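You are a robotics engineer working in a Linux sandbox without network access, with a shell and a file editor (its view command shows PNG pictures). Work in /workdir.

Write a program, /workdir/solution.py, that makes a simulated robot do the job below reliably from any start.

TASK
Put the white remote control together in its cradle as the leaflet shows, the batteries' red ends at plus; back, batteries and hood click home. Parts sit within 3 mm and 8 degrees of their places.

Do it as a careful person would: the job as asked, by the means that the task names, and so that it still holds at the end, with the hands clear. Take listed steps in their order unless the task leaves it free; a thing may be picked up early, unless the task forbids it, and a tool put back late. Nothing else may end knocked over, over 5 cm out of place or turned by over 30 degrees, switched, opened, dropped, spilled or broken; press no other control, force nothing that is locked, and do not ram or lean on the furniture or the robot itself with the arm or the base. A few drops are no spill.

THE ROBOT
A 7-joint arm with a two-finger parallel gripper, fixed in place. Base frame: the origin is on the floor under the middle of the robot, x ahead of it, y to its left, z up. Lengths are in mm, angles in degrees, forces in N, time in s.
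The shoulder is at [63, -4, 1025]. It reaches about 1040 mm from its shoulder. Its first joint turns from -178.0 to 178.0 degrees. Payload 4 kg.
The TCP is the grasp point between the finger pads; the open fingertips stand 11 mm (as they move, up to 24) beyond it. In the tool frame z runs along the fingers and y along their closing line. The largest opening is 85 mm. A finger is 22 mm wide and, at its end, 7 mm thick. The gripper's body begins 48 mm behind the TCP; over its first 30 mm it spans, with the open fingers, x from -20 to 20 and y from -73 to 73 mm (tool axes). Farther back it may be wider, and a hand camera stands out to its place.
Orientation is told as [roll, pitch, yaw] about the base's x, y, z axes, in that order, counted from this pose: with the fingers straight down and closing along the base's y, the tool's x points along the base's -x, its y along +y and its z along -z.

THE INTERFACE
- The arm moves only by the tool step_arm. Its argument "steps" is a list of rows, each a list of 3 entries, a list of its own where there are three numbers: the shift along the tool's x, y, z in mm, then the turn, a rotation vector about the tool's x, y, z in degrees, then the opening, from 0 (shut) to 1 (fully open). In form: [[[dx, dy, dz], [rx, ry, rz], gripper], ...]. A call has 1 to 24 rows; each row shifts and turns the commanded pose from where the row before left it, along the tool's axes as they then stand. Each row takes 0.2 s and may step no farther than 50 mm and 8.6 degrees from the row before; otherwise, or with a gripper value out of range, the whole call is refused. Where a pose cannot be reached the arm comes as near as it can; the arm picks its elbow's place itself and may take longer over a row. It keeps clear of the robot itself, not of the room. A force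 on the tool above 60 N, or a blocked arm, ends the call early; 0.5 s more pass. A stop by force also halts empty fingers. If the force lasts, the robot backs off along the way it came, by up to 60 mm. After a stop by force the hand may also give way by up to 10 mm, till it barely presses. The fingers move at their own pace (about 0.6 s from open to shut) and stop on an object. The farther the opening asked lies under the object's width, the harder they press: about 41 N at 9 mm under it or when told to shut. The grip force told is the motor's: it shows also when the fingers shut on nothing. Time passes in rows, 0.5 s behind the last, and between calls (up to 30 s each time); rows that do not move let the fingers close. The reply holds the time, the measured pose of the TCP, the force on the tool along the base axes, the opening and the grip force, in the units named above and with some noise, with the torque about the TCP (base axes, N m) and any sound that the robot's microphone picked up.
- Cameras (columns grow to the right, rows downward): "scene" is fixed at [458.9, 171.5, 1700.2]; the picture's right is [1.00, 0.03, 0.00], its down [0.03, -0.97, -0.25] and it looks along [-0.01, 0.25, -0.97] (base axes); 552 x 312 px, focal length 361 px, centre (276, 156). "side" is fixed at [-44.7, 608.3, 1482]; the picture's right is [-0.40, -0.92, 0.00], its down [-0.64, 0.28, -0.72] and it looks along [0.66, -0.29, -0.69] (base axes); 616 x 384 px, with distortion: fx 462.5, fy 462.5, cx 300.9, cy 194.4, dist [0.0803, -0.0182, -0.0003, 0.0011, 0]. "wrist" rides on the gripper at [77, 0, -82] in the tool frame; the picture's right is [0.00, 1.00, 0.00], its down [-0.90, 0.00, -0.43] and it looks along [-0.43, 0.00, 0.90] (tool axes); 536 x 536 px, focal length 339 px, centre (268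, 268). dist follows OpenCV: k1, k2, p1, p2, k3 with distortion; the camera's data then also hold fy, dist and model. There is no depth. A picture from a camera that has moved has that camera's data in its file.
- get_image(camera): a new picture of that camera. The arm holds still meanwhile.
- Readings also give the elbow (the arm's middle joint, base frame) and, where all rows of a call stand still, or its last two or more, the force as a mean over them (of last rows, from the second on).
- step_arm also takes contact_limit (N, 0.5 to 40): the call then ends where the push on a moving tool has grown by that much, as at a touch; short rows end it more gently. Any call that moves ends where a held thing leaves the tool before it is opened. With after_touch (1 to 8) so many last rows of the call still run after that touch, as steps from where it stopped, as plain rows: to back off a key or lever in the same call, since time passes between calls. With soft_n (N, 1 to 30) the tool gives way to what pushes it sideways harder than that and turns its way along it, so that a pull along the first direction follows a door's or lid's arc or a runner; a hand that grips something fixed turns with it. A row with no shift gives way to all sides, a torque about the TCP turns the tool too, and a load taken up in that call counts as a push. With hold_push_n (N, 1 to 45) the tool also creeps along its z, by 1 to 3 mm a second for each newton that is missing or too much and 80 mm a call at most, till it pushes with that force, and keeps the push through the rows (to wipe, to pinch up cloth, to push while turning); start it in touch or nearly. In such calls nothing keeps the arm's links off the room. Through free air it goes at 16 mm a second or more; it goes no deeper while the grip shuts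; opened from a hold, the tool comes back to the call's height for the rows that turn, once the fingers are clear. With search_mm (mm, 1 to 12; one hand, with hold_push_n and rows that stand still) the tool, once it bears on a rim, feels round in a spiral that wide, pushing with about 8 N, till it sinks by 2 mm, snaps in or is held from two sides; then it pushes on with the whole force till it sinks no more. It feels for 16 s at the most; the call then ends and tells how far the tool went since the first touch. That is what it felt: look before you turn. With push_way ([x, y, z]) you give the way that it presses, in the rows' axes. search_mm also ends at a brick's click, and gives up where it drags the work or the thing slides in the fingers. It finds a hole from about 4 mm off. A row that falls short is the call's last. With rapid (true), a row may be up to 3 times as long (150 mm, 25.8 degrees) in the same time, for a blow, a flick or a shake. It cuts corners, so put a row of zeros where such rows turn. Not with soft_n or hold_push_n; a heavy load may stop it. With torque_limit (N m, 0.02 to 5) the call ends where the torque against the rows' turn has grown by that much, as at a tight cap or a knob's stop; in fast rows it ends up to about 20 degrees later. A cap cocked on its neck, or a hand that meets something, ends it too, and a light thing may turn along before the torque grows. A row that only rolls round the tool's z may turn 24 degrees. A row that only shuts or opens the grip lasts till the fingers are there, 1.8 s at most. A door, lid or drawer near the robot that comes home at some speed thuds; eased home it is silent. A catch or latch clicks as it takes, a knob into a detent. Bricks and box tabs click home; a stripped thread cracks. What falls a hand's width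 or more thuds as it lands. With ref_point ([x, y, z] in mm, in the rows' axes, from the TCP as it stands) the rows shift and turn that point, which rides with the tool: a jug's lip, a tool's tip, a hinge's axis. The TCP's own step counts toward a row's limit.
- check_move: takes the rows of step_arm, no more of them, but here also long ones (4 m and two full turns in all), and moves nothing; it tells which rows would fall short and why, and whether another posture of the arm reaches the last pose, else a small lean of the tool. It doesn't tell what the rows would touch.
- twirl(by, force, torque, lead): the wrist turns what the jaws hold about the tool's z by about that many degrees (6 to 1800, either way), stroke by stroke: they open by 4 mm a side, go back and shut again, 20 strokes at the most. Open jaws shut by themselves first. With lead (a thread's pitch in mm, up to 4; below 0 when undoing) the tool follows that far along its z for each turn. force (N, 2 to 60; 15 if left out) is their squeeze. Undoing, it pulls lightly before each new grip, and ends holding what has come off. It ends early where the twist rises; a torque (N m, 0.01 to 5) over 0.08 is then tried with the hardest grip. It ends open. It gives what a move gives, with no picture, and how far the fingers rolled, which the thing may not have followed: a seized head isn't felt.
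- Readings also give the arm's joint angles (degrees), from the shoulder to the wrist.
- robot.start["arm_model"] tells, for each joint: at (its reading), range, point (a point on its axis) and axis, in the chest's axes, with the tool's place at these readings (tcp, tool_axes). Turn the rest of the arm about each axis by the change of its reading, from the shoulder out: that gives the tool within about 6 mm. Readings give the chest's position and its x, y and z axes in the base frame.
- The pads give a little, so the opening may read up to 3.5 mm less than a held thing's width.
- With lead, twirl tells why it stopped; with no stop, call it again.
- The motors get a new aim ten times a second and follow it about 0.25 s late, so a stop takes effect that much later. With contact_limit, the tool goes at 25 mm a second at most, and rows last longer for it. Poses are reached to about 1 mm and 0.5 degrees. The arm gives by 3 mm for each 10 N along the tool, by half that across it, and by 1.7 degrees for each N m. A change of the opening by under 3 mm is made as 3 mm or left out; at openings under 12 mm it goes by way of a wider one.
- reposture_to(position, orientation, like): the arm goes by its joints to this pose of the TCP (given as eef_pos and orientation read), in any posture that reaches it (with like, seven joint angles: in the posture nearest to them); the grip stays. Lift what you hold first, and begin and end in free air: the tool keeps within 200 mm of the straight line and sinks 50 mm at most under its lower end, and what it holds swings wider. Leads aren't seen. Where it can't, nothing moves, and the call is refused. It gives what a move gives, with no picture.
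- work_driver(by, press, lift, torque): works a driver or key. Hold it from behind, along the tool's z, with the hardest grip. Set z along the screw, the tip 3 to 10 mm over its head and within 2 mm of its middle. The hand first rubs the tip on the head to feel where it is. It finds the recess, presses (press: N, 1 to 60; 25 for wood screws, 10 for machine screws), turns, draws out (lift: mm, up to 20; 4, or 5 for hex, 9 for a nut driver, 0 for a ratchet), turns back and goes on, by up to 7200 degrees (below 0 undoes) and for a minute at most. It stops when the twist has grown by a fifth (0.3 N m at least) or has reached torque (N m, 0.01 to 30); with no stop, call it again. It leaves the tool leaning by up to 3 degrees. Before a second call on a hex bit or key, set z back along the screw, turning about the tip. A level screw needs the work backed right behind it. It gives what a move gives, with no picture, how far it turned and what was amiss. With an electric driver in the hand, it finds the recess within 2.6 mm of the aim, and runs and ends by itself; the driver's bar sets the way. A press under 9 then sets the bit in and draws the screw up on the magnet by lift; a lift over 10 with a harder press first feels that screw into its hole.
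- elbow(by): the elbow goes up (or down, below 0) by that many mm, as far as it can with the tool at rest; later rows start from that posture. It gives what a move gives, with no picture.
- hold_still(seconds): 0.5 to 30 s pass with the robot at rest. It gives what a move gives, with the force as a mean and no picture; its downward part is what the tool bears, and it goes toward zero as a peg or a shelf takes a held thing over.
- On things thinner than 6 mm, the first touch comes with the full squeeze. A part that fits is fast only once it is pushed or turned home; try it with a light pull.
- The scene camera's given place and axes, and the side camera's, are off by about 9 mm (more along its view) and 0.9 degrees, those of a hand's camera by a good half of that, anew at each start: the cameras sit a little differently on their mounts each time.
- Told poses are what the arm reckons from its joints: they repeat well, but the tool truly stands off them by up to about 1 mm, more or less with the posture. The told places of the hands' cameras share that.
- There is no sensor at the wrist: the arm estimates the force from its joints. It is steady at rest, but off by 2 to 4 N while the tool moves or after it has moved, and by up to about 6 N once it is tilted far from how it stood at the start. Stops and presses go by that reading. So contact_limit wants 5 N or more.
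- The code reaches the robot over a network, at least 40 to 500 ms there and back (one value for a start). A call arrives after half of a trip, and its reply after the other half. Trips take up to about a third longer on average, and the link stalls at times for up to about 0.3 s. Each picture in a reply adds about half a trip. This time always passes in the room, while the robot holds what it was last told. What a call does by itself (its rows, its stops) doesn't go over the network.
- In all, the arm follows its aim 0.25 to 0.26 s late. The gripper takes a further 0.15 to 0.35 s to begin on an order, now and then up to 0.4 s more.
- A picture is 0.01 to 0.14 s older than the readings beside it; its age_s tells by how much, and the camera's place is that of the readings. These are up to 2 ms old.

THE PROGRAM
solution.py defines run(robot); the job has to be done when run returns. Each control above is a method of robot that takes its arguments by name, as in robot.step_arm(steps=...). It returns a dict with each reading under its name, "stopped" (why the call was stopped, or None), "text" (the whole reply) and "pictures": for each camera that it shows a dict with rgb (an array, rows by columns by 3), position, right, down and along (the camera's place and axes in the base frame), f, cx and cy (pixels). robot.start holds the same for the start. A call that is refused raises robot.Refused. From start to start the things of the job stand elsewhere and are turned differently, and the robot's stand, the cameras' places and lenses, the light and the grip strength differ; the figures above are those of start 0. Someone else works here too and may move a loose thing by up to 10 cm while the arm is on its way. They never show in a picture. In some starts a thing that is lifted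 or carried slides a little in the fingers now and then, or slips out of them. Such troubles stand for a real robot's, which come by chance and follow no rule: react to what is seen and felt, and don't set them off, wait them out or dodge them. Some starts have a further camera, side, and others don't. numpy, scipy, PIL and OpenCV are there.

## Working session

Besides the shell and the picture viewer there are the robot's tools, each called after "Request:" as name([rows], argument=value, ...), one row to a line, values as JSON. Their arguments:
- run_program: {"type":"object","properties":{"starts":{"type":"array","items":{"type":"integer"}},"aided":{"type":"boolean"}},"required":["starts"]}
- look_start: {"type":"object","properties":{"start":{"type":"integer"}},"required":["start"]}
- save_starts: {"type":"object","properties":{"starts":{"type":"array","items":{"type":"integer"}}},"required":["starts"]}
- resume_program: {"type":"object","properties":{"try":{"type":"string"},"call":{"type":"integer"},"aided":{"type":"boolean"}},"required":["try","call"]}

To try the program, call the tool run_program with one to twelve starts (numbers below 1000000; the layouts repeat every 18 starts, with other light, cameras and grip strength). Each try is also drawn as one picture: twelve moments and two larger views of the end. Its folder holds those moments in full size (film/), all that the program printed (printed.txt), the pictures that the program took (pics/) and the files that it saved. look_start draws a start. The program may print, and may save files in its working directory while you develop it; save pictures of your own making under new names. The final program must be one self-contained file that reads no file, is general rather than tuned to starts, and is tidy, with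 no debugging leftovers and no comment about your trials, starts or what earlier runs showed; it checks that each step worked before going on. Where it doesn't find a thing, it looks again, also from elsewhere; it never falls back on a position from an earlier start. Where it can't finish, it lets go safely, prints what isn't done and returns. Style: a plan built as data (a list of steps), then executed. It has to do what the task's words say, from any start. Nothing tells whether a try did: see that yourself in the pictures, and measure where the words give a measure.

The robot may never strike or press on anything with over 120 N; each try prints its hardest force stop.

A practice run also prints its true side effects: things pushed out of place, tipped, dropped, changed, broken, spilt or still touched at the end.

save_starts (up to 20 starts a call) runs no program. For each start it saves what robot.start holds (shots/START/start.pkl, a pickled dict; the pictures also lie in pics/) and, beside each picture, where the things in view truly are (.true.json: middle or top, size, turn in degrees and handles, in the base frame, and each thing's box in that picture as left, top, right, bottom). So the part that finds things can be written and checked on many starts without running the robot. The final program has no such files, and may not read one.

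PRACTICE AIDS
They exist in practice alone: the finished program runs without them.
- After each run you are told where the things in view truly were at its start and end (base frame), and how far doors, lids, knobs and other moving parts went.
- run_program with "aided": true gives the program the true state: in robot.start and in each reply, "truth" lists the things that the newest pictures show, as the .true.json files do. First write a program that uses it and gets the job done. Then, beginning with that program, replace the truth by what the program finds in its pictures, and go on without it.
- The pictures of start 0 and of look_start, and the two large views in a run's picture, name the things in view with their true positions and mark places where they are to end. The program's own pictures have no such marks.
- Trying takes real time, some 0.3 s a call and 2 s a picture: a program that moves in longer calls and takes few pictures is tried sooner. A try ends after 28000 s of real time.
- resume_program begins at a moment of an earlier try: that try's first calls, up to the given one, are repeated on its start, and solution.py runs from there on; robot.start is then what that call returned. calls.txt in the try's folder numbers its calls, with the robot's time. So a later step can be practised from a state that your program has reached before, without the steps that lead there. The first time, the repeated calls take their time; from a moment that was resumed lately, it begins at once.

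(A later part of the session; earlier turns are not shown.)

```bash
cd /workdir; cat src/e_job*
```

```text
# ---------------------------------------------------------------- the plan
# Places are in the site's frame: on the board's top under the middle of the shell,
# x towards the window end, y towards the leaflet.

FLOOR, RIM_HEIGHT = 13.6, 20.6
BOARD_MIDDLE = (0, -45, 10)
BOARD_HEIGHT, BOARD_THICKNESS = 775.0, 35.0
FIRM = 48.0

# The board, the shell with its pins and the cradle, as boxes: x from and to, y from and to, top.
FIXTURES = [(-250, 250, -175, 85, 0), (-86, 86, -24, 24, FLOOR),
            (-86, 86, -24.5, -21.5, RIM_HEIGHT), (-86, 86, 21.5, 24.5, RIM_HEIGHT),
            (-86.5, -83.5, -24, 24, RIM_HEIGHT), (79, 86.5, -24, 24, RIM_HEIGHT),
            (10, 14, -17, -13, 22), (10, 14, 13, 17, 22),
            (-95, -86, -32, 32, 18.6), (-95, -66, -32, -24, 18.6), (-95, -66, 24, 32, 18.6),
            (86, 95, -32, 32, 18.6), (66, 95, -32, -24, 18.6), (66, 95, 24, 32, 18.6), (-12, 12, 24, 32, 18.6)]


@dataclass
class Part:
    name: str
    shape: Shape
    length: float
    width: float
    rest: float             # its height on its stand
    depth: float            # how far below it the fingertips go
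    squeeze: float          # how far under its width the fingers are told to shut
    hold: float = 0.0       # where along it they take it
    lean: float = 0.0       # the pitch with which they take it; it goes into its seat tilted back by as much
    leeway: float = 10.0    # held farther than this from there, it cannot be fitted
    symmetry: float = 360   # the turn after which it looks the same
    turns: float = 180      # the turn from one way of taking it to the next
    rolls: bool = False
    flat: bool = False      # it can be dragged into its seat


@dataclass
class Step:
    part: Part
    seat: tuple             # x, y, z, yaw
    carry: float            # its height on the way
    entry: float            # its height just before it can meet the seat
    tips: float = 0.0       # the fingertips stay above this until then
    inside: float = None    # lowered, it must get below this; without, it is let go at the entry
    press: str = None       # "held" in the fingers, or let go and with their "tips"
    fills: tuple = None     # the box that it adds to the fixtures


@dataclass
class Grasp:
    cost: float
    tool: np.ndarray
    pose: np.ndarray        # the part's
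    width: float
    depth: float
    usual: bool             # the part can be fitted from it


CELL = Part("battery", BATTERY, 44, 10.4, rest=11.2, depth=3.8, squeeze=6, rolls=True)
PLAN = [
    Step(Part("rocker", ROCKER, 32, 32, rest=14.35, depth=3.5, squeeze=4, symmetry=0, turns=30, flat=True),
         seat=(-5, 0, 16, -90), carry=36, entry=21.5, inside=18.6, fills=(-21, 11, -16, 16, 16.3)),
    Step(Part("key mat", MAT, 60, 39, rest=14.4, depth=3.5, squeeze=4, leeway=25, turns=90, flat=True),
         seat=(47, 0, 16.3, 0), carry=36, entry=22, tips=21.2, fills=(17, 77, -20, 20, 16.3)),
    Step(Part("circuit board", CIRCUIT, 102, 39, rest=13.4, depth=3.9, squeeze=5, hold=30, lean=4, flat=True),
         seat=(25.7, 0, 17.8, 0), carry=36, entry=26, inside=24.5, fills=(-25, 77, -20, 20, 17.8)),
    Step(Part("window", WINDOW, 25.6, 2.4, rest=19.6, depth=3.8, squeeze=2.4, symmetry=180),
         seat=(82.3, 0, 25.7, -90), carry=44, entry=33.8, inside=28, fills=(81, 84, -13, 13, 25.7)),
    Step(Part("back", BACK, 172, 48, rest=20.1, depth=7, squeeze=9, hold=10, leeway=30),
         seat=(0, 0, 31.1, 0), carry=47, entry=38, inside=33.2, press="held", fills=(-33, 86, -24, 24, 31.1)),
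    Step(CELL, seat=(-57.5, -7.1, 24, 0), carry=45, entry=31.5, press="tips", fills=(-80, -35, -12, -2, 29)),
    Step(CELL, seat=(-57.5, 7.1, 24, 0), carry=45, entry=31.5, tips=29.3, press="tips", fills=(-80, -35, 2, 12, 29)),
    Step(Part("hood", HOOD, 51.4, 48, rest=14.25, depth=5.7, squeeze=9, turns=90),
         seat=(-60.4, 0, 31.4, 0), carry=48, entry=38, inside=33.6, press="held"),
]
CALIBRATION_VIEWS = [((25, 0, FLOOR), -90, 10, 220), ((25, 0, FLOOR), -180, 0, 170),
                     ((-35, 0, FLOOR), -90, 0, 160), ((75, 0, FLOOR), -90, 0, 160),
                     ((25, 0, FLOOR), 0, 22, 160), ((25, 0, FLOOR), 0, -12, 175), ((25, 0, FLOOR), 0, 0, 150)]
LEANS = sorted(((pitch, roll) for pitch in span(30, 5) for roll in span(30, 5)), key=lambda lean: np.hypot(*lean))


# ---------------------------------------------------------------- the job

def ways_to_take(part):
    """Tuples of cost, turn, hold, pitch, roll, width and whether it is a usual way; the cheapest first."""
    ways = []
    for turn in np.arange(0, 360, part.turns):
        across = bool(part.symmetry and turn % 180)
        length, width = (part.width, part.length) if across else (part.length, part.width)
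        sense = round(np.cos(np.radians(turn)))
        for hold in span(length / 2 - 7, 2.5):
            aside = abs(hold - sense * part.hold)
            usual = not across and aside <= part.leeway
            cost = 0.1 * aside + bool(turn) + 4 * (not usual)
            for lean in span(24, 2):
                leans = [(sense * part.lean + lean, 0)] + [(0, lean)] * part.rolls
                ways += [(cost + 0.3 * abs(lean), turn, hold, pitch, roll, width, usual) for pitch, roll in leans]
    return sorted(ways)


class Job:
    def __init__(self, robot):
        self.robot, self.arm = robot, Arm(robot)
        self.mounts = [inv(self.arm.pose) @ camera_pose(robot.start["pictures"]["wrist"])]
        self.correction = np.eye(4)
        self.site = self.overview = None
        self.stand = None       # where the step's part lay at first
        self.grasp = None       # the held part's pose in the tool frame
        self.width = 0.0        # its size between the fingers
        self.tried = []         # the tool poses with which the step's part could not be taken
        self.done = []

    # ------------------------------------------------------------ looking

    @property
    def mount(self):
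        """The wrist camera's pose on the tool, as told."""
        first = self.mounts[0]
        return first @ frame(*np.median([numbers(inv(first) @ mount) for mount in self.mounts], axis=0))

    def picture(self):
        self.arm.stay(2)
        data = self.robot.get_image(camera="wrist")["pictures"]["wrist"]
        self.mounts.append(inv(self.arm.pose) @ camera_pose(data))
        tool = camera_pose(data) @ inv(self.mount)
        return Picture(data, self.correction, [apply(tool, box) for box in hand_boxes(self.arm.gap)])

    def look(self, spot, yaw, pitch=0, distance=140):
        """A picture of a spot on the site, with the hand open and leaning as far as its reach asks."""
        for more, roll in LEANS:
            tool = self.site @ frame(*spot, yaw, pitch + more, roll) @ DOWN
            camera = tool @ self.mount
            tool[:3, 3] -= apply(camera, [0, -0.15 * distance, distance]) - tool[:3, 3]
            if self.arm.reaches(tool) and tool[2, 3] > self.site[2, 3] + 60:
                self.arm.opening = OPEN
                self.arm.travel(tool, self.site[2, 3] + 70)
                return self.picture()
        raise Trouble("a view is out of reach")

    def survey(self):
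        self.overview = self.look(BOARD_MIDDLE, -90, 15, 350)

    def height(self, pose):
        return pose[2, 3] - self.site[2, 3]

    # ------------------------------------------------------------ getting to know the site

    def wide_pictures(self):
        """Pictures of the table: from the fixed cameras, then from the hand, held high here and there."""
        for camera in sorted(set(self.robot.start["pictures"]) - {"wrist"}):
            yield Picture(self.robot.get_image(camera=camera)["pictures"][camera])
        for turn in (0, 40, 80, 0, -40, -80):
            tool = frame(yaw=turn) @ frame(480, 0, BOARD_HEIGHT + 380, -30) @ DOWN
            self.arm.travel(tool, tool[2, 3])
            yield self.picture()

    def find_site(self):
        for picture in self.wide_pictures():
            boards = search(BOARD, [picture], spread(span(900, 16) + 200, span(900, 16), BOARD_HEIGHT),
                            spread(0, 0, 0, np.arange(0, 180, 6)), (12, 12, 25, 4))
            for _, board in boards[:2]:
                facing = board[:2, 1] @ board[:2, 3] > 0
                self.site = board @ frame(yaw=0 if facing else 180) @ frame(y=-BOARD_MIDDLE[1])
                self.survey()
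                shells = search(SHELL, [self.overview], self.site @ spread(span(120, 4), span(120, 4), FLOOR),
                                spread(0, 0, 0, np.arange(0, 360, 5)), (3, 3, 12, 3), 4)
                for _, shell in shells:
                    shell, quality = measure(SHELL, [self.overview], shell, (4, 4, 15, 2, 0.1, 0.1))
                    if quality > 0.7:
                        self.site = frame(*numbers(shell)[:4]) @ frame(z=-FLOOR)
                        return
        raise Trouble("the shell in its cradle was not found")

    def calibrate(self):
        """Works out the shell's pose and how the wrist camera truly sits, from several views and a touch."""
        shell, matches = self.site @ frame(z=FLOOR), []
        for view in CALIBRATION_VIEWS:
            picture = self.look(*view)
            places = shell @ spread(span(21, 3), span(21, 3), span(8, 8))
            for _, pose in search(SHELL, [picture], places, [np.eye(4)], (2, 2, 5, 1), 1):
                pose, quality = measure(SHELL, [picture], pose, (3, 3, 6, 1.5, 1, 1))
                if quality > 0.7:
                    matches.append(match_edges(SHELL, picture, inv(picture.camera) @ pose, 2))
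        if len(matches) < 5:
            raise Trouble("the shell was not seen well enough")
        for touched in (False, True):
            values = np.zeros(12 + len(SHELL.edges) + 3 * len(matches))
            shell = self.site @ frame(z=FLOOR)
            for _ in range(2):
                values, miss = adjust(matches, shell, (20, 20, 0.15 if touched else 20, 2, 0, 0),
                                      (10, 10, 15, 1, 1, 1), values)
            self.site = shell @ frame(*values[:6]) @ frame(z=-FLOOR)
            note("cal", len(matches), numbers(self.site)[:4], values[6:12], np.mean(np.abs(miss) < 0.8), np.abs(values[15:]).max())
            if np.mean(np.abs(miss) < 0.8) < 0.85:
                raise Trouble("the views of the shell disagree")
            if not touched:
                self.site = raised(self.site, self.touch((-45, 0), FLOOR + 5, 10) - FLOOR)
                self.arm.move(raised(self.arm.aim, 50))
        self.correction = self.correction @ frame(*values[6:12])

    def follow_shell(self):
        """The shell has some play in its cradle; this keeps the site with it."""
        closed = [step for step in self.done if step.part.shape is BACK]
        shape, height = (BACK, closed[0].seat[2]) if closed else (RIM, RIM_HEIGHT)
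        for yaw in (-90, 0):
            picture = self.look((0, 0, height), yaw, 0, 170)
            pose, quality = measure(shape, [picture], raised(self.site, height), (1, 1, 0.1, 0.5, 0, 0))
            note("follow", numbers(inv(raised(self.site, height)) @ pose)[:4], quality)
            if quality > 0.6:
                self.site = raised(pose, self.site[2, 3] - pose[2, 3])
                return

    def touch(self, spot, height, by):
        """Feels down with shut fingers from this height; gives the height of what they meet."""
        self.arm.opening = 0
        tool = self.site @ frame(*spot, height + tip_length(0)) @ DOWN
        self.arm.travel(raised(tool, 8), self.site[2, 3] + 70)
        self.arm.land(tool, [(0, 0, 0)], 0.4)
        if not self.arm.lower(by + 6) and not self.arm.snapped:
            raise Trouble("the fingers felt nothing where they should")
        return self.height(self.arm.pose) - tip_length(0)

    # ------------------------------------------------------------ finding a part

    def fitted(self, part, pose):
        """Whether this is where such a part has been fitted already."""
        place = numbers(inv(self.site) @ pose)[:2]
        return any(done.part is part and norm((place - done.seat[:2]) / [25, 6]) < 1 for done in self.done)

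    def candidates(self, step):
        part = step.part
        turns = step.seat[3] + (span(part.symmetry / 2, 6) if part.symmetry else 0)
        places = self.site @ spread(span(255, 3), span(135, 3) + BOARD_MIDDLE[1], part.rest)
        found = search(part.shape, [self.overview], places, spread(0, 0, 0, turns),
                       (2, 2, 3, 3 * bool(part.symmetry)))
        found = [(score, pose) for score, pose in found if not self.fitted(part, pose)]
        note("cand", *[f"{s:.2f}@{np.round(numbers(inv(self.site) @ p)[:4])}" for s, p in found[:3]])
        return [pose for score, pose in found if score > 0.6 * found[0][0]][:3]

    def inspect(self, part, guess, way=(0, 0, 1)):
        """Measures a part from two sides; it may be far off the guess along this way.
        Gives its pose, or None if it is not there."""
        x, y, z, yaw = numbers(inv(self.site) @ guess)[:4]
        yaws = (0, -90) if abs(yaw + 90) < 45 else (-90, 0)
        pictures = [self.look((x, y, z), turn, 0, max(140, part.length)) for turn in yaws]
        spin = bool(part.symmetry)
        slack = (3, 3, 3, 4 * spin, 2, 2 * (not part.rolls))
        places = np.concatenate([frame(*np.multiply(way, (height - z) / way[2])) @ guess
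                                 @ spread(span(9, 3), span(9, 3)) for height in np.arange(2, 44, 3)])
        starts = search(part.shape, pictures, places, spread(0, 0, 0, span(8 * spin, 4), span(12, 12)),
                        (2, 2, 2, 2 * spin, 4, 5 * (not part.rolls)), 1)
        fits = [measure(part.shape, pictures, start, slack) for start in [guess] + [pose for _, pose in starts]]
        pose, quality = max(fits, key=lambda fit: fit[1])
        score = likeness(part.shape.patches, pictures, pose[None])[0]
        note("seen", numbers(inv(self.site) @ pose), *[f"q{f[1]:.2f}" for f in fits], f"s{score:.2f}")
        return pose if quality > 0.55 and score > 0.25 and not self.fitted(part, pose) else None

    def locate(self, step, guess):
        pose = None if guess is None else self.inspect(step.part, guess)
        if pose is not None:
            return pose
        for _ in range(2):
            self.survey()
            for guess in self.candidates(step):
                pose = self.inspect(step.part, guess, (guess - self.overview.camera)[:3, 3])
                if pose is not None:
                    return pose
        raise Lost("it was not found")

    # ------------------------------------------------------------ taking and holding

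    def clearance(self, points):
        """How far the points stay above the fixtures and the fitted parts."""
        x, y, z = apply(inv(self.site), points).T
        x0, x1, y0, y1, top = np.array(FIXTURES + [step.fills for step in self.done]).T[..., None]
        return np.where((x0 < x) & (x < x1) & (y0 < y) & (y < y1), z - top, z + BOARD_THICKNESS).min()

    def choose_grasp(self, step, pose):
        """The best way to take the part that is within reach and leaves the fingers room, or None."""
        part, best = step.part, None
        for cost, turn, hold, pitch, roll, width, usual in ways_to_take(part):
            if best and cost >= best.cost:
                break
            turned = pose @ frame(yaw=turn, roll=roll)
            tips = turned @ frame(hold, 0, 5 * abs(np.sin(np.radians(pitch))) - part.depth, 0, pitch) @ DOWN
            tool = tips @ frame(z=-tip_length(width))
            short = max(0.0, 0.25 - self.clearance(apply(tool, soles(width))))
            tool, depth = raised(tool, short), part.depth - short
            cost += short + 8 * max(0.0, min(part.depth, 4) - depth)
            cost += 6 * sum(norm(numbers(inv(tool) @ other) / [7, 7, 7, 20, 20, 20]) < 1 for other in self.tried)
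            if depth > 1 and (not best or cost < best.cost) and self.arm.reaches(raised(tool, 22)):
                held = turned if part.symmetry < 360 else turned @ frame(yaw=-turn)
                best = Grasp(cost, tool, held, width, depth, usual)
        return best

    def take(self, step, grasp):
        arm, part, tool = self.arm, step.part, grasp.tool
        note("take", numbers(inv(grasp.pose) @ tool @ frame(z=tip_length(grasp.width)) @ DOWN), grasp.cost, grasp.depth, grasp.usual)
        self.tried.append(tool)
        arm.opening = grasp.width + 7
        arm.travel(raised(tool, grasp.depth + 8), self.site[2, 3] + 65)
        if arm.lower(grasp.depth + 6):
            raise Trouble("the fingers met something on their way down")
        for chances in (2, 1, 0):
            arm.land(tool, [(0, 0, 20)], 0.22)
            arm.grip(grasp.width - part.squeeze)
            x, y, rise, _, pitch, _ = numbers(inv(grasp.tool @ DOWN) @ arm.pose @ DOWN)
            note("grip", numbers(inv(grasp.tool @ DOWN) @ arm.pose @ DOWN), arm.gap)
            if abs(arm.gap - grasp.width) > 1.5 or max(abs(y), rise) > 1.8:
                raise Trouble("the fingers did not close on it")
            if rise < max(0.5, grasp.depth - 3) or not chances:
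                break
            arm.grip(grasp.width + 7)
            tool = raised(grasp.tool, -0.4 * rise)
        self.grasp = inv(grasp.tool @ DOWN @ frame(x, 0, rise, 0, pitch) @ DOWN) @ grasp.pose
        self.width, arm.snapped = grasp.width, False
        lowest = apply(grasp.pose, self.ends(part))[:, 2].min() - self.site[2, 3]
        arm.move(raised(arm.aim, max(step.carry - lowest, 12)), stride=12)
        self.check_grasp(part)
        self.tried.clear()

    def check_grasp(self, part):
        """Measures how the part lies in the fingers; gives how far it has moved there."""
        picture = self.picture()
        if abs(self.arm.gap - self.width) > 1.5:
            raise Slipped("the part slipped out of the fingers")
        if self.width != part.width or part.width < 5:
            return 0
        tool = picture.told @ inv(self.mount)
        slack = (2, 0.2, 0.5, 0.3 * bool(part.symmetry), 1.0, 0.2 * (not part.rolls))
        fits = [measure(part.shape, [picture], tool @ self.grasp @ frame(x), slack) for x in (0, -4, 4)]
        pose, quality = max(fits, key=lambda fit: fit[1] - 0.01 * norm((inv(tool @ self.grasp) @ fit[0])[:3, 3]))
        change = inv(tool @ self.grasp) @ pose
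        note("held", numbers(change), *[f"q{f[1]:.2f}" for f in fits])
        if quality > 0.5:
            self.grasp = self.grasp @ change
        return norm(apply(change, self.ends(part)) - self.ends(part), axis=1).max()

    @staticmethod
    def ends(part):
        return np.array([(-part.length / 2, 0, 0), (part.length / 2, 0, 0)])

    # ------------------------------------------------------------ fitting

    def tool_over(self, step, height, shift=(0, 0)):
        x, y, _, yaw = step.seat
        tool = self.site @ frame(x, y, height, yaw) @ frame(*shift, pitch=-step.part.lean) @ inv(self.grasp)
        return raised(tool, max(0, step.tips + self.site[2, 3] - lowest_tip(tool, step.part.width)))

    def line_up(self, step, shift):
        for _ in range(4):
            self.arm.land(self.tool_over(step, step.entry, shift), apply(self.grasp, self.ends(step.part) * [0.6, 0, 0]), 0.22)
            if self.check_grasp(step.part) < 0.5:
                return

    def insert(self, step):
        arm, part = self.arm, step.part
        arm.move(self.tool_over(step, step.carry), stride=20)
        self.check_grasp(part)
        for shift in ((0, 0), (0, -0.6), (0, 0.6), (0.8, 0), (-0.8, 0), (0, -1.2), (0, 1.2)):
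            self.line_up(step, shift)
            note("over", numbers(inv(self.site @ frame(*step.seat)) @ arm.pose @ self.grasp))
            if step.inside is None:
                return
            arm.lower(self.height(arm.pose @ self.grasp) - step.seat[2] + 4)
            note("down", True, numbers(inv(self.site @ frame(*step.seat)) @ arm.pose @ self.grasp))
            if self.height(arm.pose @ self.grasp) < step.inside:
                return
            arm.move(raised(arm.aim, step.entry - self.height(arm.pose @ self.grasp)), stride=5)
        raise Trouble("it does not go into its seat")

    def let_go(self):
        self.grasp = None
        self.arm.grip(max(1.1 * self.arm.gap + 4, 13.5))
        self.arm.move(raised(self.arm.aim, 30), stride=12)

    def put_back(self):
        tool = self.stand @ inv(self.grasp)
        self.arm.travel(raised(tool, 10), tool[2, 3] + 30, stride=20)
        self.arm.land(raised(tool, 7), [self.grasp[:3, 3]], 0.3)
        self.arm.lower(10)
        self.let_go()

    def nudge(self, step, pose):
        """Drags a part that rests on top of its seat into it, under the shut fingertips."""
        arm = self.arm
        x, y, z, yaw = numbers(inv(self.site) @ pose)[:4]
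        self.touch((x, y), z + 7, 11)
        start = raised(arm.aim, -2)
        turn = (step.seat[3] - yaw + 180) % 360 - 180
        shift = self.site[:3, :2] @ np.subtract(step.seat[:2], (x, y))
        goal = frame(*shift * (1 + 0.8 / max(norm(shift), 4))) @ start @ frame(yaw=-turn)
        rounds = [frame(*offset) @ goal for offset in circle(0, 0, 1.2, count=8)]
        arm.move(start, goal, *rounds, goal, stride=0.6, pressing=True)
        note("nudged", arm.force, numbers(inv(self.site) @ arm.pose @ DOWN))
        arm.move(raised(arm.aim, 30))

    def centre(self, step, pose):
        """Shuts the fingers just over the rim, which pushes a part that caught on it to the middle."""
        arm, width = self.arm, step.part.width
        arm.opening = width + 14
        along = numbers(inv(self.site) @ pose)[0]
        tool = self.site @ frame(along, 0, RIM_HEIGHT + 0.4 + tip_length(width), step.seat[3]) @ DOWN
        arm.travel(raised(tool, 10), self.site[2, 3] + 70)
        if not arm.lower(9):
            arm.land(tool, [(0, 0, 20)], 0.3)
            arm.grip(width + 0.5)
            arm.grip(width + 6)
        arm.move(raised(arm.aim, 30))

    def misfit(self, step, pose):
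        """How far the part's corners are from where they belong."""
        part = step.part
        corners = np.array([(x * part.length / 2, y * part.width / 2, 0) for x in (-1, 1) for y in (-1, 1)])
        return apply(inv(self.site @ frame(*step.seat)) @ pose, corners) - corners

    def transfer(self, step, grasp):
        self.take(step, grasp)
        if not grasp.usual:
            return self.put_back()
        self.insert(step)
        if step.press == "held":
            self.arm.push(FIRM)
            note("snap", self.arm.snapped, numbers(inv(self.site @ frame(*step.seat)) @ self.arm.pose @ self.grasp))
        self.let_go()

    def press_home(self, step, pose):
        x, y, z = numbers(inv(self.site) @ pose)[:3]
        self.touch((x + step.part.hold, y), z + 9, 12)
        note("touch", self.height(self.arm.pose) - tip_length(0))
        self.arm.push(FIRM)
        note("snap", self.arm.snapped, self.height(self.arm.pose) - tip_length(0))
        self.arm.move(raised(self.arm.aim, 30))

    def advance(self, step, pose, moves):
        """Does what the part, lying like this, needs next; tells whether it sits already."""
        part, misfit = step.part, self.misfit(step, pose)
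        aside, above = np.abs(misfit[:, :2]).max(), misfit[:, 2].max()
        if aside < 2.5 and above < 2.5 and (not step.press or self.arm.snapped or moves.count("press") > 2):
            return True
        if step.press and aside < 2.5 and above < (8 if step.press == "tips" else 3):
            moves.append("press")
            self.press_home(step, pose)
            return False
        grasp = self.choose_grasp(step, pose)
        good = grasp and grasp.depth > 3 and grasp.usual
        x, y, _, yaw = numbers(inv(self.site) @ pose)[:4]
        inside = abs(x) < 84 and abs(y) < 16 and abs(yaw - step.seat[3]) < 25
        if part.flat and inside and (not grasp or moves[-2:] != ["nudge"] * 2 and (aside < 8 or not good)):
            moves.append("nudge")
            if part.symmetry and step.seat[2] + above > RIM_HEIGHT + 1.5 and np.abs(misfit[:, 1]).max() > 2:
                self.centre(step, pose)
            else:
                self.nudge(step, pose)
        elif grasp:
            moves.append("transfer")
            self.transfer(step, grasp)
        else:
            raise Lost("the fingers cannot get at it")
        return False

    def fit(self, step):
        """Looks at the part and does what is still to be done with it, until it sits."""
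        self.stand, self.tried, self.arm.snapped = None, [], False
        guess, moves = None, []
        self.follow_shell()
        for _ in range(14):
            try:
                pose = self.locate(step, guess)
                self.stand = pose if self.stand is None else self.stand
                if self.advance(step, pose, moves):
                    return
                guess = self.site @ frame(*step.seat)
            except Lost:
                raise
            except Trouble as trouble:
                print(f"{step.part.name}: {trouble}; looking again")
                note("TROUBLE", trouble)
                if isinstance(trouble, Slipped):
                    self.grasp = None
                self.withdraw()
                guess = None
        raise Lost("it does not sit in its place")

    def withdraw(self):
        """Puts back what the fingers hold, opens them and lifts them clear."""
        if self.grasp is not None:
            with suppress(Trouble):
                return self.put_back()
        with suppress(Trouble):
            self.let_go()


def run(robot):
    job = Job(robot)
    try:
        job.find_site()
        job.calibrate()
        for step in PLAN:
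            note("==", step.part.name)
            job.fit(step)
            job.done.append(step)
        print("The remote control is put together.")
    except Trouble as trouble:
        print(f"Stopped: {trouble}. Not done:", ", ".join(step.part.name for step in PLAN[len(job.done):]))
    job.withdraw()
```

```bash
cd /workdir; cat dev/debug.py dev/drop.py; cat dev/story.sh dev/sum.sh; cat /tmp/w.py; cat dev/resume.py; cat dev/t.py; ls runs | tail -40
```

```text
# ---- development hooks
import pickle as _pk, time as _tm
np.set_printoptions(suppress=True, linewidth=200, precision=2)
_LOG = open('log.txt', 'w')
_J = {}
def note(*a):
    print(f"[{_J.get('n',0)}|{_J.get('t',0):.0f}]", *[f'{x:.2f}' if isinstance(x, float) else x for x in a], file=_LOG, flush=True)
_init, _run = Job.__init__, run
def _init2(self, robot):
    _init(self, robot); _J['job'] = self
Job.__init__ = _init2
class _Spy:
    def __init__(s, r): s._r = r; s.start = r.start; s.Refused = r.Refused
    def step_arm(s, **k):
        _J['n'] = _J.get('n', 0) + 1
        r = s._r.step_arm(**k); _J['t'] = r['time']
        x = [l[:110] for l in r['text'].splitlines() if not l.startswith(('time','eef','orient','force:','torque:','finger_gap','grip_force','joint','elbow','chest','mean force')) and 'as much as was asked' not in l]
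        if x: note('   !', *x, r['force'])
        return r
    def get_image(s, **k):
        _J['n'] = _J.get('n', 0) + 1
        r = s._r.get_image(**k); j = _J['job']
        _pk.dump(dict(pictures=r['pictures'], truth=r.get('truth'), gap=j.arm.gap, tool=j.arm.pose, site=j.site, corr=j.correction, mount=j.mount, grasp=j.grasp, step=len(j.done)), open(f"p{_J['n']:03d}.pkl", 'wb'))
        if r.get('truth') and j.site is not None:
            for t in r['truth']:
                c = apply(inv(j.site), t['centre']); key = (t['name'], c[1] > 0 and 'yellow' in t['name'])
                if abs(c[0]) < 330 and -260 < c[1] < 110 and (key not in _J or norm(_J[key][:3] - c) > 1.5 or abs(_J[key][3] - t['tilt']) > 1.5):
                    _J[key] = np.r_[c, t['tilt']]
                    if len(j.done) or j.correction[0, 3]: note('      T', t['name'], np.round(c, 1), 'yaw', round(t['yaw'] - numbers(j.site)[3], 1), 'tilt', t['tilt'], np.round(np.array(t['foot_top_z']) - j.site[2, 3], 1))
        return r
def run(robot):
    t0 = _tm.process_time()
    if '_STATE' not in globals(): _pk.dump({k: v for k, v in robot.start.items() if k != 'truth'}, open('start.pkl', 'wb'))
    try: _run(_Spy(robot))
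    finally: note('cpu', _tm.process_time() - t0)

# ---- development: let each part fall once on its way, to practise the recovery
_insert, _fit = Job.insert, Job.fit
_D = dict(seen=set())
def _insert2(self, step):
    k = [i for i, s in enumerate(PLAN) if s is step][0]
    rng = np.random.default_rng(int(abs(self.mounts[0][0, 3] + self.robot.start['eef_pos'][0]) * 10) * 8 + k + SEED)
    if k in _D['seen'] or k not in DROPS: return _insert(self, step)
    _D['seen'].add(k); arm = self.arm
    way = arm.way(self.tool_over(step, step.carry), 20); at = int(rng.integers(0, len(way))); rows = []
    for i, pose in enumerate(way[:at + 3]):
        st = inv(arm.aim) @ pose; arm.aim = pose
        if i >= at: arm.opening = self.width + 3.5
        rows.append([st[:3, 3].tolist(), rotation_vector(st).tolist(), arm.opening / OPEN])
    note("DROP", at, len(way)); arm.send(rows); arm.stay(3)
    raise Slipped("forced")
def _fit2(self, step):
    try: _fit(self, step)
    except Lost as e: note("LOST", e); print("LOST", step.part.name, e); self.withdraw()
Job.insert, Job.fit = _insert2, _fit2
#!/bin/bash
# one line per part: what happened
cd /workdir/runs
for d in "$@"; do echo "--- $d"; awk '
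function nums(s,n,  a,i,o){gsub(/^[^[]*\[[^[]*\[ */,"",s); gsub(/\].*/,"",s); split(s,a," "); o=""; for(i=1;i<=n;i++) o=o sprintf("%s%.0f",i>1?",":"",a[i]); return o}
/== /{printf "\n%s:",$3} /DROP/{printf " DROP"} / seen /{split($1,c,/[\[|]/); printf " s%s(%s)%s",c[2],nums($0,6),($0~/q(0.[6-9]|1)/)?"":"?"} / take /{printf " T%s",($NF=="True")?"":"u"} /nudged/{printf " N"} / touch /{printf " P"}
/TROUBLE/&&!/forced/{printf " !%s",($0~/met some/)?"met":($0~/not close/)?"close":($0~/slipped/)?"slip":($0~/seat/)?"seat":substr($0,index($0,"TROUBLE")+8,30)} /LOST/{printf " LOST %s",substr($0,index($0,"LOST")+5,24)} END{print ""}' $d/log.txt | sed 1d; done
#!/bin/bash
# summary of a run: dev/sum.sh 020
cd /workdir/runs
for d in $(ls -d $1_start* | sort -V); do echo "--- $d $(tail -n1 $d/printed.txt | cut -c1-70)"; awk '/== /{p=$3} /TROUBLE|nudged|   !/ && !/heard: snap/{print "  ",p,substr($0,1,130)} /held/{s=$0; gsub(/.*held \[|\].*/,"",s); n=split(s,a," "); if (a[1]^2+a[3]^2>1||a[5]^2>2.3) print "  ",p,substr($0,1,100)}' $d/log.txt; done
exec(open('dev/t.py').read())
import re
PANE = Shape([("red", 1, area(-4.5, 4.5, -11, 11, step=3)), ("red", -2, border(-9, 9, 16, -1, 4))],
             [box_edge("red", -6, 6, 12.8, wall=2.4, corner=1.5, step=1.5)])
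def pic(f):
    r=pickle.load(open(f,'rb')); d=r['pictures']['wrist']; tool=camera_pose(d)@inv(r['mount'])
    p=Picture(d,r['corr'],[apply(tool,b) for b in hand_boxes(r['gap'])]); p.site=r['site']; p.raw=d['rgb']; p.name=f[-8:]; return p
def pair(d,n):
    fs=sorted(glob.glob(f'runs/{d}/p*.pkl'),key=lambda f:int(f.split('/p')[-1][:-4])); i=[int(f.split('/p')[-1][:-4]) for f in fs].index(n)
    return [pic(f) for f in fs[i-1:i+1]], pic(fs[i-2])
if __name__=='__main__':
  for d,n in [('022_start1003',401),('022_start1003',424),('022_start1004',333),('022_start1005',374),('022_start1005',403),('022_start1007',580),('022_start1010',338),('022_start1006',629),('022_start1006',495)]:
    ps,ov=pair(d,n); S=ps[0].site; out=f'{d} {n}'
    for sh,rest in ((WINDOW,19.6),(PANE,12)):
        sc,g=search(sh,[ov],S@spread(span(255,3),span(135,3)-45,rest),spread(0,0,0,span(90,6)),(2,2,3,3))[0]
        way=(g-ov.camera)[:3,3]; z=numbers(inv(S)@g)[2]
        places=np.concatenate([frame(*way*(h-z)/way[2])@g@spread(span(9,3),span(9,3)) for h in np.arange(2,44,3)])
        st=search(sh,ps,places,spread(0,0,0,span(8,4)),(2,2,2,2),1)
        T,q=measure(sh,ps,st[0][1],(3,3,3,4,2 if sh is WINDOW else 10,2 if sh is WINDOW else 5))
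        out+=f'\n    c{sc:.2f} {numbers(inv(S)@T)} q{q:.2f} s{likeness(sh.patches,ps,T[None])[0]:.2f}'
    print(out)
"""python3 dev/resume.py RUN PIC snippet.py [opening] -> solution.py that restores the job as at picture PIC"""
import sys,pickle,os,subprocess,numpy as np
run,pic,snip=sys.argv[1:4]
r=pickle.load(open(f'runs/{run}/p{int(pic):03d}.pkl','rb'))
f=f'runs/{run}/start.pkl'
st=pickle.load(open(f if os.path.exists(f) else f"shots/{int(run.split('start')[1])%18}/start.pkl",'rb'))
L=lambda x: None if x is None else np.asarray(x).tolist()
state=dict(site=L(r['site']),corr=L(r['corr']),mount=L(r['mount']),grasp=L(r['grasp']),step=r['step'],
  model={k:L(v) for k,v in st['arm_model'].items()},chest=L(st['chest position']),opening=float(sys.argv[4]) if len(sys.argv)>4 else None)
code=f'''
_STATE={state!r}
def _run(robot):
    robot.start=dict(robot.start); robot.start['arm_model']=_STATE['model']; robot.start['chest position']=_STATE['chest']
    job=Job.__new__(Job); _J['job']=job; _J['base']=1
    robot.start['pictures']={{'wrist':dict(right=[1,0,0],down=[0,1,0],along=[0,0,1],position=[0,0,0])}}
    _init(job,robot); arm=job.arm
    job.mounts=[np.array(_STATE['mount'])]*9; job.site=np.array(_STATE['site']); job.correction=np.array(_STATE['corr'])
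    job.grasp=None if _STATE['grasp'] is None else np.array(_STATE['grasp']); job.done=PLAN[:_STATE['step']]; step=PLAN[min(_STATE['step'],7)]
    if _STATE['opening'] is not None: arm.opening=_STATE['opening']
'''+''.join('    '+l for l in open(snip))
open('/tmp/tail.py','w').write(code); subprocess.run(['dev/build.sh','dev/debug.py','/tmp/tail.py'])
import sys,pickle,glob,time,os,json
sys.path.insert(0,'/workdir/dev')
from vis import grid
for f in sorted(glob.glob('/workdir/src/[a-d]_*.py')): exec(open(f).read())
np.set_printoptions(suppress=True,linewidth=200,precision=2)
MOUNT=np.array([[0,-.9033,-.429,77],[1,0,0,0],[0,-.429,.9033,-82],[0,0,0,1.]])
def hand_blockers(gap):
    inner,tip=gap/2-.3,tip_length(gap)
    boxes=[[(12.5,inner,inner+9,tip+1),(12.5,inner,inner+20,tip-40)],[(15,inner+6,inner+32,tip-40),(20,0,80,-58)]]
    return [np.array([(sx*x,side*y,z) for x,*ys,z in box for y in ys for sx in(-1,1)]) for box in boxes for side in(-1,1)]
def load(f,corr=np.eye(4)):
    r=pickle.load(open(f,'rb')); d=r['pictures']['wrist']; gap=r['gap'] if 'gap' in r else r['last']['finger_gap']
    tool=camera_pose(d)@inv(MOUNT)
    p=Picture(d,corr,[apply(tool,b) for b in hand_blockers(gap)]); p.r=r; p.name=os.path.basename(f)[:-4]; p.tool=tool; p.raw=d['rgb']; return p
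def draw(p,shape=None,pose=None,k=3,half=None,mask=False,txt=''):
    im=cv2.resize(np.ascontiguousarray(p.raw[:,:,::-1]),None,fx=k,fy=k,interpolation=cv2.INTER_CUBIC)
    if mask:
        c,_=cv2.findContours(cv2.resize(p.free,None,fx=k,fy=k,interpolation=0),cv2.RETR_LIST,1); cv2.drawContours(im,c,-1,(255,0,255),1)
    if shape is not None:
        L=inv(p.camera)@pose; al=[]
        for e in shape.edges:
            for q in p.project(L,e(inv(L)[:3,3])[1]): cv2.circle(im,tuple(np.int32((q+.5)*k)),1,(255,255,0),-1); al.append(q)
        m=match_edges(shape,p,L,2)
        for q in m.pixels: im[tuple(np.clip(np.int32((q+.5)*k)[::-1],0,im.shape[0]-1))]=(0,0,255)
        if half:
            c=np.int32((np.min(al,0)+np.max(al,0))/2*k); im=cv2.getRectSubPix(im,(2*half[0],2*half[1]),tuple(map(float,c)))
    cv2.putText(im,p.name+txt,(3,13),0,.45,(0,255,255),1); return im
def calib(pics,shell,verbose=False,floor=None):
    poses=[]
    for p in pics:
        sc,T=search(SHELL,[p],shell@spread(span(21,3),span(21,3),span(8,8)),spread(0,0,0,0),(2,2,5,1),1)[0]
        T2,q=measure(SHELL,[p],T,(3,3,6,1.5,1,1)); poses.append(T2)
        if verbose: print('  ',p.name,round(sc,2),round(q,2),numbers(inv(shell)@T)[:4],numbers(inv(shell)@T2))
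    values=np.zeros(12+len(SHELL.edges)+3*len(pics))
    ms=[match_edges(SHELL,p,inv(p.camera)@T,2) for p,T in zip(pics,poses)]
    n=numbers(poses[-1]); n[4:]=0; start=frame(*n)
    if floor is not None: start[2,3]=floor
    for it in range(2):
        values,miss=adjust(ms,start,(20,20,20 if floor is None else .15,2,.05,.05),(10,10,15,1,1,1),values)
    return start@frame(*values[:6]),frame(*values[6:12]),values,miss
018_start10
018_start11
018_start12
018_start13
018_start14
018_start2
018_start3
018_start6
018_start7
018_start8
018_start9
019_start8
020_start0
020_start10
020_start101
020_start13
020_start15
020_start16
020_start17
020_start202
020_start8
020_start9
021_start1001
021_start1002
021_start1003
021_start1004
021_start1005
021_start1006
021_start1007
021_start1008
021_start1009
021_start1010
021_start1011
021_start1012
022_start1003
022_start1004
022_start1005
022_start1006
022_start1007
022_start1010
```

View /workdir/start0/pics/000_scene.png

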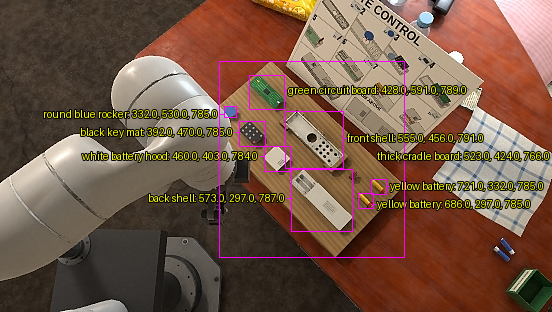

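```bash
cd /workdir; dev/story.sh 022_start1003 022_start1004 022_start1005 022_start1006 022_start1007 022_start1010 | cut -c1-700; cat runs/021_start1007/printed.txt | tail -5; grep -l "slipped" runs/02[01]*/printed.txt; nproc
```

```text
--- 022_start1003
rocker: s48(-210,-105,14,-90,1,-0) T DROP s79(-156,-72,11,-90,-25,4) T !close s103(-154,-69,7,-90,1,0) T s153(-5,1,16,-90,1,-0)
key: s168(-125,-103,14,3,-0,0) T DROP s194(39,-6,24,9,1,-11) s208(39,-2,23,9,0,-11) s223(39,-2,23,9,-0,-11) Tu s247(54,0,17,2,-5,-11)? s259(-125,-103,14,4,-0,-0) T s299(47,-0,16,-0,-0,-0)
circuit: s314(-185,5,14,0,0,-0) T DROP s338(-7,1,22,-0,-7,0) T s389(26,0,18,-0,-0,-0)
window: s401(140,5,20,-90,-0,-1) T DROP s424(107,2,12,-90,0,-1) LOST the fingers cannot get a
back: s438(125,-100,20,0,0,0) T DROP s460(115,-89,19,-0,3,-9) T s507(-0,0,32,-0,0,0)
battery: s522(205,30,11,0,-0,0) T DROP s557(13,3,36,0,0,0) T s594(-57,-7,30,1,-2,0) P s617(-56,-8,23,2,-3,0)
battery: s629(204,-21,11,-0,-1,0) T DROP s658(132,-13,5,-2,-0,0) T !met s676(131,-13,5,-2,-0,0) T !met s695(131,-13,5,-2,-0,0) T !met s713(131,-13,5,-2,-0,0) T !met s731(131,-13,5,-2,-0,0) T !met s749(132,-13,5,-2,-0,0) T !met s767(131,-13,4,-2,-0,0) Tu !met s786(132,-13,5,-2,-0,-0) T !met s804(131,-13,5,-2,-0,0) T !met s823(131,-13,6,-2,0,0) T !met s838(132,-13,4,-2,-0,-0) Tu !met s856(131,-13,5,-2,0,0) T !met s875(132,-13,5,-2,-0,0) T !met LOST it does not sit in its p
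hood: s898(-30,-105,14,-0,0,0) T DROP s924(60,0,31,-180,1,-0)? s933(-43,-33,19,4,-7,23)? s940(-44,-33,19,95,-29,-3)? s949(56,-0,36,-178,9,-11)? s958(-40,-36,19,-4,-2,15)? s968(-48,-34,7,95,-14,-3)? LOST it was not found
--- 022_start1004
rocker: s46(-210,-105,14,-90,-0,-0) T DROP s75(-7,-4,19,-90,-21,-10) N s89(-5,-2,18,-90,-7,-1) N s105(-5,-3,19,-90,-7,-1) T s198(-6,0,17,-90,1,-1)
key: s213(-125,-105,14,-0,-0,-0) T DROP s236(48,-0,16,0,-0,0)
circuit: s251(-185,5,14,-0,0,-0) T DROP s276(24,-0,23,-0,6,-0) N s295(26,0,18,-0,0,-1)
window: s307(140,4,20,-90,2,-1) T DROP s333(113,5,19,-86,7,-0)? s339(113,4,8,-95,-15,15)? s345(113,3,13,-73,0,4)? s354(110,1,30,-87,3,-0)? s360(109,7,23,-90,-9,18)? s366(216,24,16,-137,1,-0)? LOST it was not found
back: s380(125,-101,20,-0,0,0) T DROP s403(45,-43,20,5,1,19) T !seat s541(125,-102,21,-0,0,0) T s588(0,0,32,-0,0,0)
battery: s600(205,-21,11,-0,-0,-0) T DROP s627(78,-15,37,0,0,0) T s652(-57,-7,30,1,-1,0) P s666(-57,-7,24,2,-1,0)
battery: s681(206,29,11,-0,-1,0) T DROP s708(3,14,37,-0,-0,-0) T s745(-57,7,30,-0,-0,0) P s764(-57,7,24,-0,-1,1)
hood: s779(-30,-104,15,-0,-0,0) T DROP s809(-40,-23,32,5,13,-11)? s815(-54,-33,25,108,2,0)? s821(60,-0,31,-180,2,-1)? s833(-148,-43,9,-41,-0,0) T s882(-60,1,32,-0,0,-0)
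--- 022_start1005
rocker: s49(-210,-105,15,-90,-0,1) T DROP s81(-105,-55,7,-90,2,0) T s135(-5,0,17,-90,1,-1)
key: s150(-125,-105,15,0,0,-0) T DROP s179(-25,-44,6,-0,-0,0) Tu s204(54,1,16,0,-19,-3)? s216(-125,-106,14,-0,-0,0) T s248(47,0,16,-0,0,0)
circuit: s263(-185,4,14,0,0,0) T DROP s293(-18,-0,21,0,-6,0) T s338(26,0,18,-0,0,-1)
window: s350(140,5,19,-90,0,-0) T DROP s374(92,0,24,-96,-18,1)? T !close s403(97,-0,22,-89,2,-2) T !close s432(96,2,22,-90,0,-0) LOST the fingers cannot get a
back: s446(125,-100,20,-0,0,0) T DROP s470(65,-53,15,3,1,13)? Tu s507(-1,0,24,-0,1,2) s516(124,-99,20,-1,0,0) T s556(-0,0,31,-0,0,0)
battery: s571(206,29,11,0,-1,0) T DROP s600(74,18,37,9,-0,-0) T s630(-57,-7,30,0,-2,0) P s647(-57,-8,24,1,-1,0)
battery: s662(206,-21,10,-0,-1,0) T DROP s693(44,-4,37,-1,-0,0) T s721(-57,7,29,-0,-0,0) P s733(-57,7,24,-0,-0,0)
hood: s748(-30,-105,15,-0,-0,0) T DROP s777(-60,1,34,0,1,1) P s796(-60,0,33,0,1,0)
--- 022_start1006
rocker: s45(-210,-106,15,-90,-0,-1) T DROP s70(-181,-86,6,-90,0,-0) T !met s90(-161,-49,7,-90,2,-0) T !slip s127(-5,0,17,-90,1,-1)
key: s142(-126,-107,15,-0,0,-0) T DROP s168(-95,-89,12,-4,12,-1) T !close s218(-95,-91,12,-5,12,-1) T !close s271(-95,-94,12,-4,12,-1) T s307(47,-0,16,-0,0,0)
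circuit: s319(-185,5,14,-0,0,-0) T DROP s341(-63,1,21,-1,4,-0) s359(26,-1,18,-1,1,1)? s368(-63,1,21,-1,4,-0) N s389(26,0,18,-0,2,0)? s398(-41,1,21,-0,3,-0) Tu !slip s422(-104,-13,18,-1,-18,1) T !slip s448(-104,-13,18,-3,-18,1) T s483(26,0,18,0,0,-0)
window: s495(139,5,20,-91,-9,2) T !slip s517(136,6,16,-91,1,8)? T !close s541(136,7,18,-95,-21,10) T !close s560(135,6,19,-89,4,1) T !close s583(136,7,15,-90,-5,7) T !close s629(165,-2,2,-72,-1,-5) LOST the fingers cannot get a
back: s643(125,-100,20,-0,0,-0) T DROP s664(8,-7,39,-1,2,5) T !close s684(8,-2,33,-2,-0,-0) T s725(-0,0,31,-0,0,-0)
battery: s737(205,-20,11,0,-1,0) T DROP s765(72,-11,37,0,0,0) T s793(-57,-7,30,0,-1,-0) P s811(-57,-7,25,1,-0,0)
battery: s826(205,29,11,-0,-0,-0) T DROP s854(-47,8,32,5,-21,-0) T s882(-57,6,29,2,-5,-0) P s904(-58,6,24,1,-1,0)
hood: s919(-30,-104,15,-0,0,-0) T DROP s944(-43,-57,9,-0,0,0) Tu s972(-57,-0,25,-0,-0,7)? s984(-30,-104,15,-0,-0,-0) T s1025(-60,0,32,-0,1,-0)
--- 022_start1007
rocker: s45(-209,-105,14,-90,1,-0) T DROP s69(-132,-66,6,-90,-1,4) T !close s90(-134,-66,7,-90,0,-0) T !seat s266(-209,-104,15,-90,0,-0) T s298(-6,0,17,-90,1,-0)
key: s313(-124,-105,14,-0,0,-0) T DROP s337(-78,-77,14,4,-18,-1) T s375(47,0,17,0,0,-0)
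circuit: s387(-184,5,14,0,0,0) T DROP s414(-78,2,23,-0,0,-0) s429(25,0,18,-0,0,-0)? s438(-78,2,22,0,7,-0) N s459(26,1,16,-1,-0,-0)? s468(-71,2,22,-0,6,-0) Tu s502(26,0,18,0,0,0)? s514(-184,5,14,-0,-0,0) T s546(27,0,18,-0,0,-1)
window: s558(140,6,20,-91,-11,3) T DROP s580(83,5,36,-95,5,9)? T !close s599(84,5,24,-96,-6,9)? T !close s628(88,5,23,-98,1,-1)? s634(91,4,25,-115,1,0)? s640(91,5,26,-70,1,1)? s649(89,5,23,-103,1,-1)? s655(90,4,30,-74,0,-0)? s663(218,-15,15,-53,15,2)? LOST it was not found
back: s677(125,-100,21,0,0,-0) T DROP s699(83,-63,17,2,1,-11) T !met s713(83,-63,17,2,1,-12) T s757(0,0,31,-0,0,0)
battery: s772(206,30,11,0,-1,0) T DROP s801(182,31,9,-18,-10,0) T !close s831(206,-21,11,-0,-1,0) T s859(-57,-7,30,-0,0,0) P s876(-57,-8,24,0,-1,-0)
battery: s891(182,30,9,-18,-10,-0) T !close s923(181,29,10,-18,-11,0) T DROP !slip s959(86,108,-8,179,-8,1)? s969(97,108,-10,-2,-14,-0)? s976(88,104,15,2,27,4)? s988(86,109,-10,179,-8,1)? s998(99,108,-8,-2,2,-0)? s1008(86,109,-11,179,-7,1)? LOST it was not found
hood: s1025(-28,-109,12,-1,-0,8) T DROP s1058(56,-0,32,-180,1,-4)? s1067(-58,-17,35,-0,-1,19) T s1152(-60,1,32,-0,1,0)
--- 022_start1010
rocker: s48(-210,-105,14,-90,1,-0) T DROP s79(-37,-10,23,-90,-17,0) T s122(-5,1,16,-90,1,-0)
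key: s137(-125,-105,15,0,-0,-0) T DROP s161(-68,-67,14,0,-9,-17) T !met s181(-68,-67,14,0,-8,-19) T s222(47,0,17,-1,0,-0)
circuit: s237(-185,5,14,0,-0,-0) T DROP s263(-103,2,18,0,-19,0) T s298(27,0,18,0,-0,-0)
window: s310(140,4,20,-90,1,-1) T DROP s338(81,0,24,-80,1,1)? s344(77,-0,27,-76,11,4)? s350(79,-1,25,-112,-1,-0)? s359(81,0,23,-80,1,1)? s365(78,-0,28,-110,1,-0)? s371(77,2,37,-78,7,10)? LOST it was not found
back: s385(124,-100,20,0,0,-0) T DROP s413(-0,0,33,0,0,0) P s438(-0,0,32,0,0,0)
battery: s450(205,-21,11,-0,-0,-0) T DROP s474(140,-17,5,-0,-1,0) T !met s492(139,-17,5,-0,-0,0) T !met s508(140,-18,5,-0,-0,-0) T !met s523(139,-17,6,-0,0,0) T !met s541(140,-18,5,-0,-0,0) T !met s556(140,-18,6,-0,-1,0) T !met s574(139,-17,5,-0,-0,0) T !met s592(140,-18,5,-0,-0,0) T !met s609(140,-18,4,-0,-0,-0) T !met s627(140,-17,5,-0,-1,-0) T !met s642(140,-18,5,-0,-1,0) Tu !met s657(139,-17,5,-0,0,0) T !met s672(139,-18,5,-0,0,0) T !met LOST it does not sit in its p
battery: s694(139,-18,5,-0,-1,-0) T !met s712(139,-18,5,-0,-0,0) T !met s730(139,-18,5,-0,-0,-0) T !met s747(139,-18,5,-0,-0,0) T !met s765(139,-18,5,-0,-0,0) T !met s780(139,-18,5,-0,-0,-0) T !met s798(139,-18,5,-0,-0,-0) T !met s817(139,-18,5,-0,-1,-0) Tu !met s836(139,-18,5,-0,-0,0) T !met s854(139,-18,5,-0,-1,0) T !met s872(139,-18,5,-0,-0,0) Tu !met s887(139,-18,5,-0,-0,0) T !met s905(139,-18,6,-0,-0,0) T !met s921(139,-18,5,-0,-1,-0) T !met LOST it does not sit in its p
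hood: s943(-30,-105,15,-0,0,0) T DROP s973(-41,-60,12,0,-0,-7) T !met s991(-41,-60,12,0,-0,-7) T !met s1008(-41,-59,12,0,-0,-7) T !close s1042(-41,-59,12,0,-0,-7) T !close s1075(-41,-59,12,0,-0,-7) T !met s1093(-41,-59,11,0,-0,-8) T !met s1112(-41,-59,12,0,-0,-7) Tu s1142(-56,7,16,-1,3,18)? s1153(-30,-105,14,-0,-0,-0) T !seat s1443(-29,-105,15,-0,-0,-0) T !seat s1650(-30,-105,15,-0,-0,0) T !seat s1849(-30,-106,14,0,-0,1) T !seat s2027(-31,-105,15,-1,-0,0) T s2070(-61,0,33,-0,1,-0)
key mat: the fingers did not close on it; looking again
key mat: the fingers did not close on it; looking again
key mat: the fingers did not close on it; looking again
key mat: the fingers did not close on it; looking again
Stopped: it does not sit in its place. Not done: key mat, circuit board, window, back, battery, battery, hood
runs/020_start10/printed.txt
runs/021_start1007/printed.txt
runs/021_start1009/printed.txt
2
```

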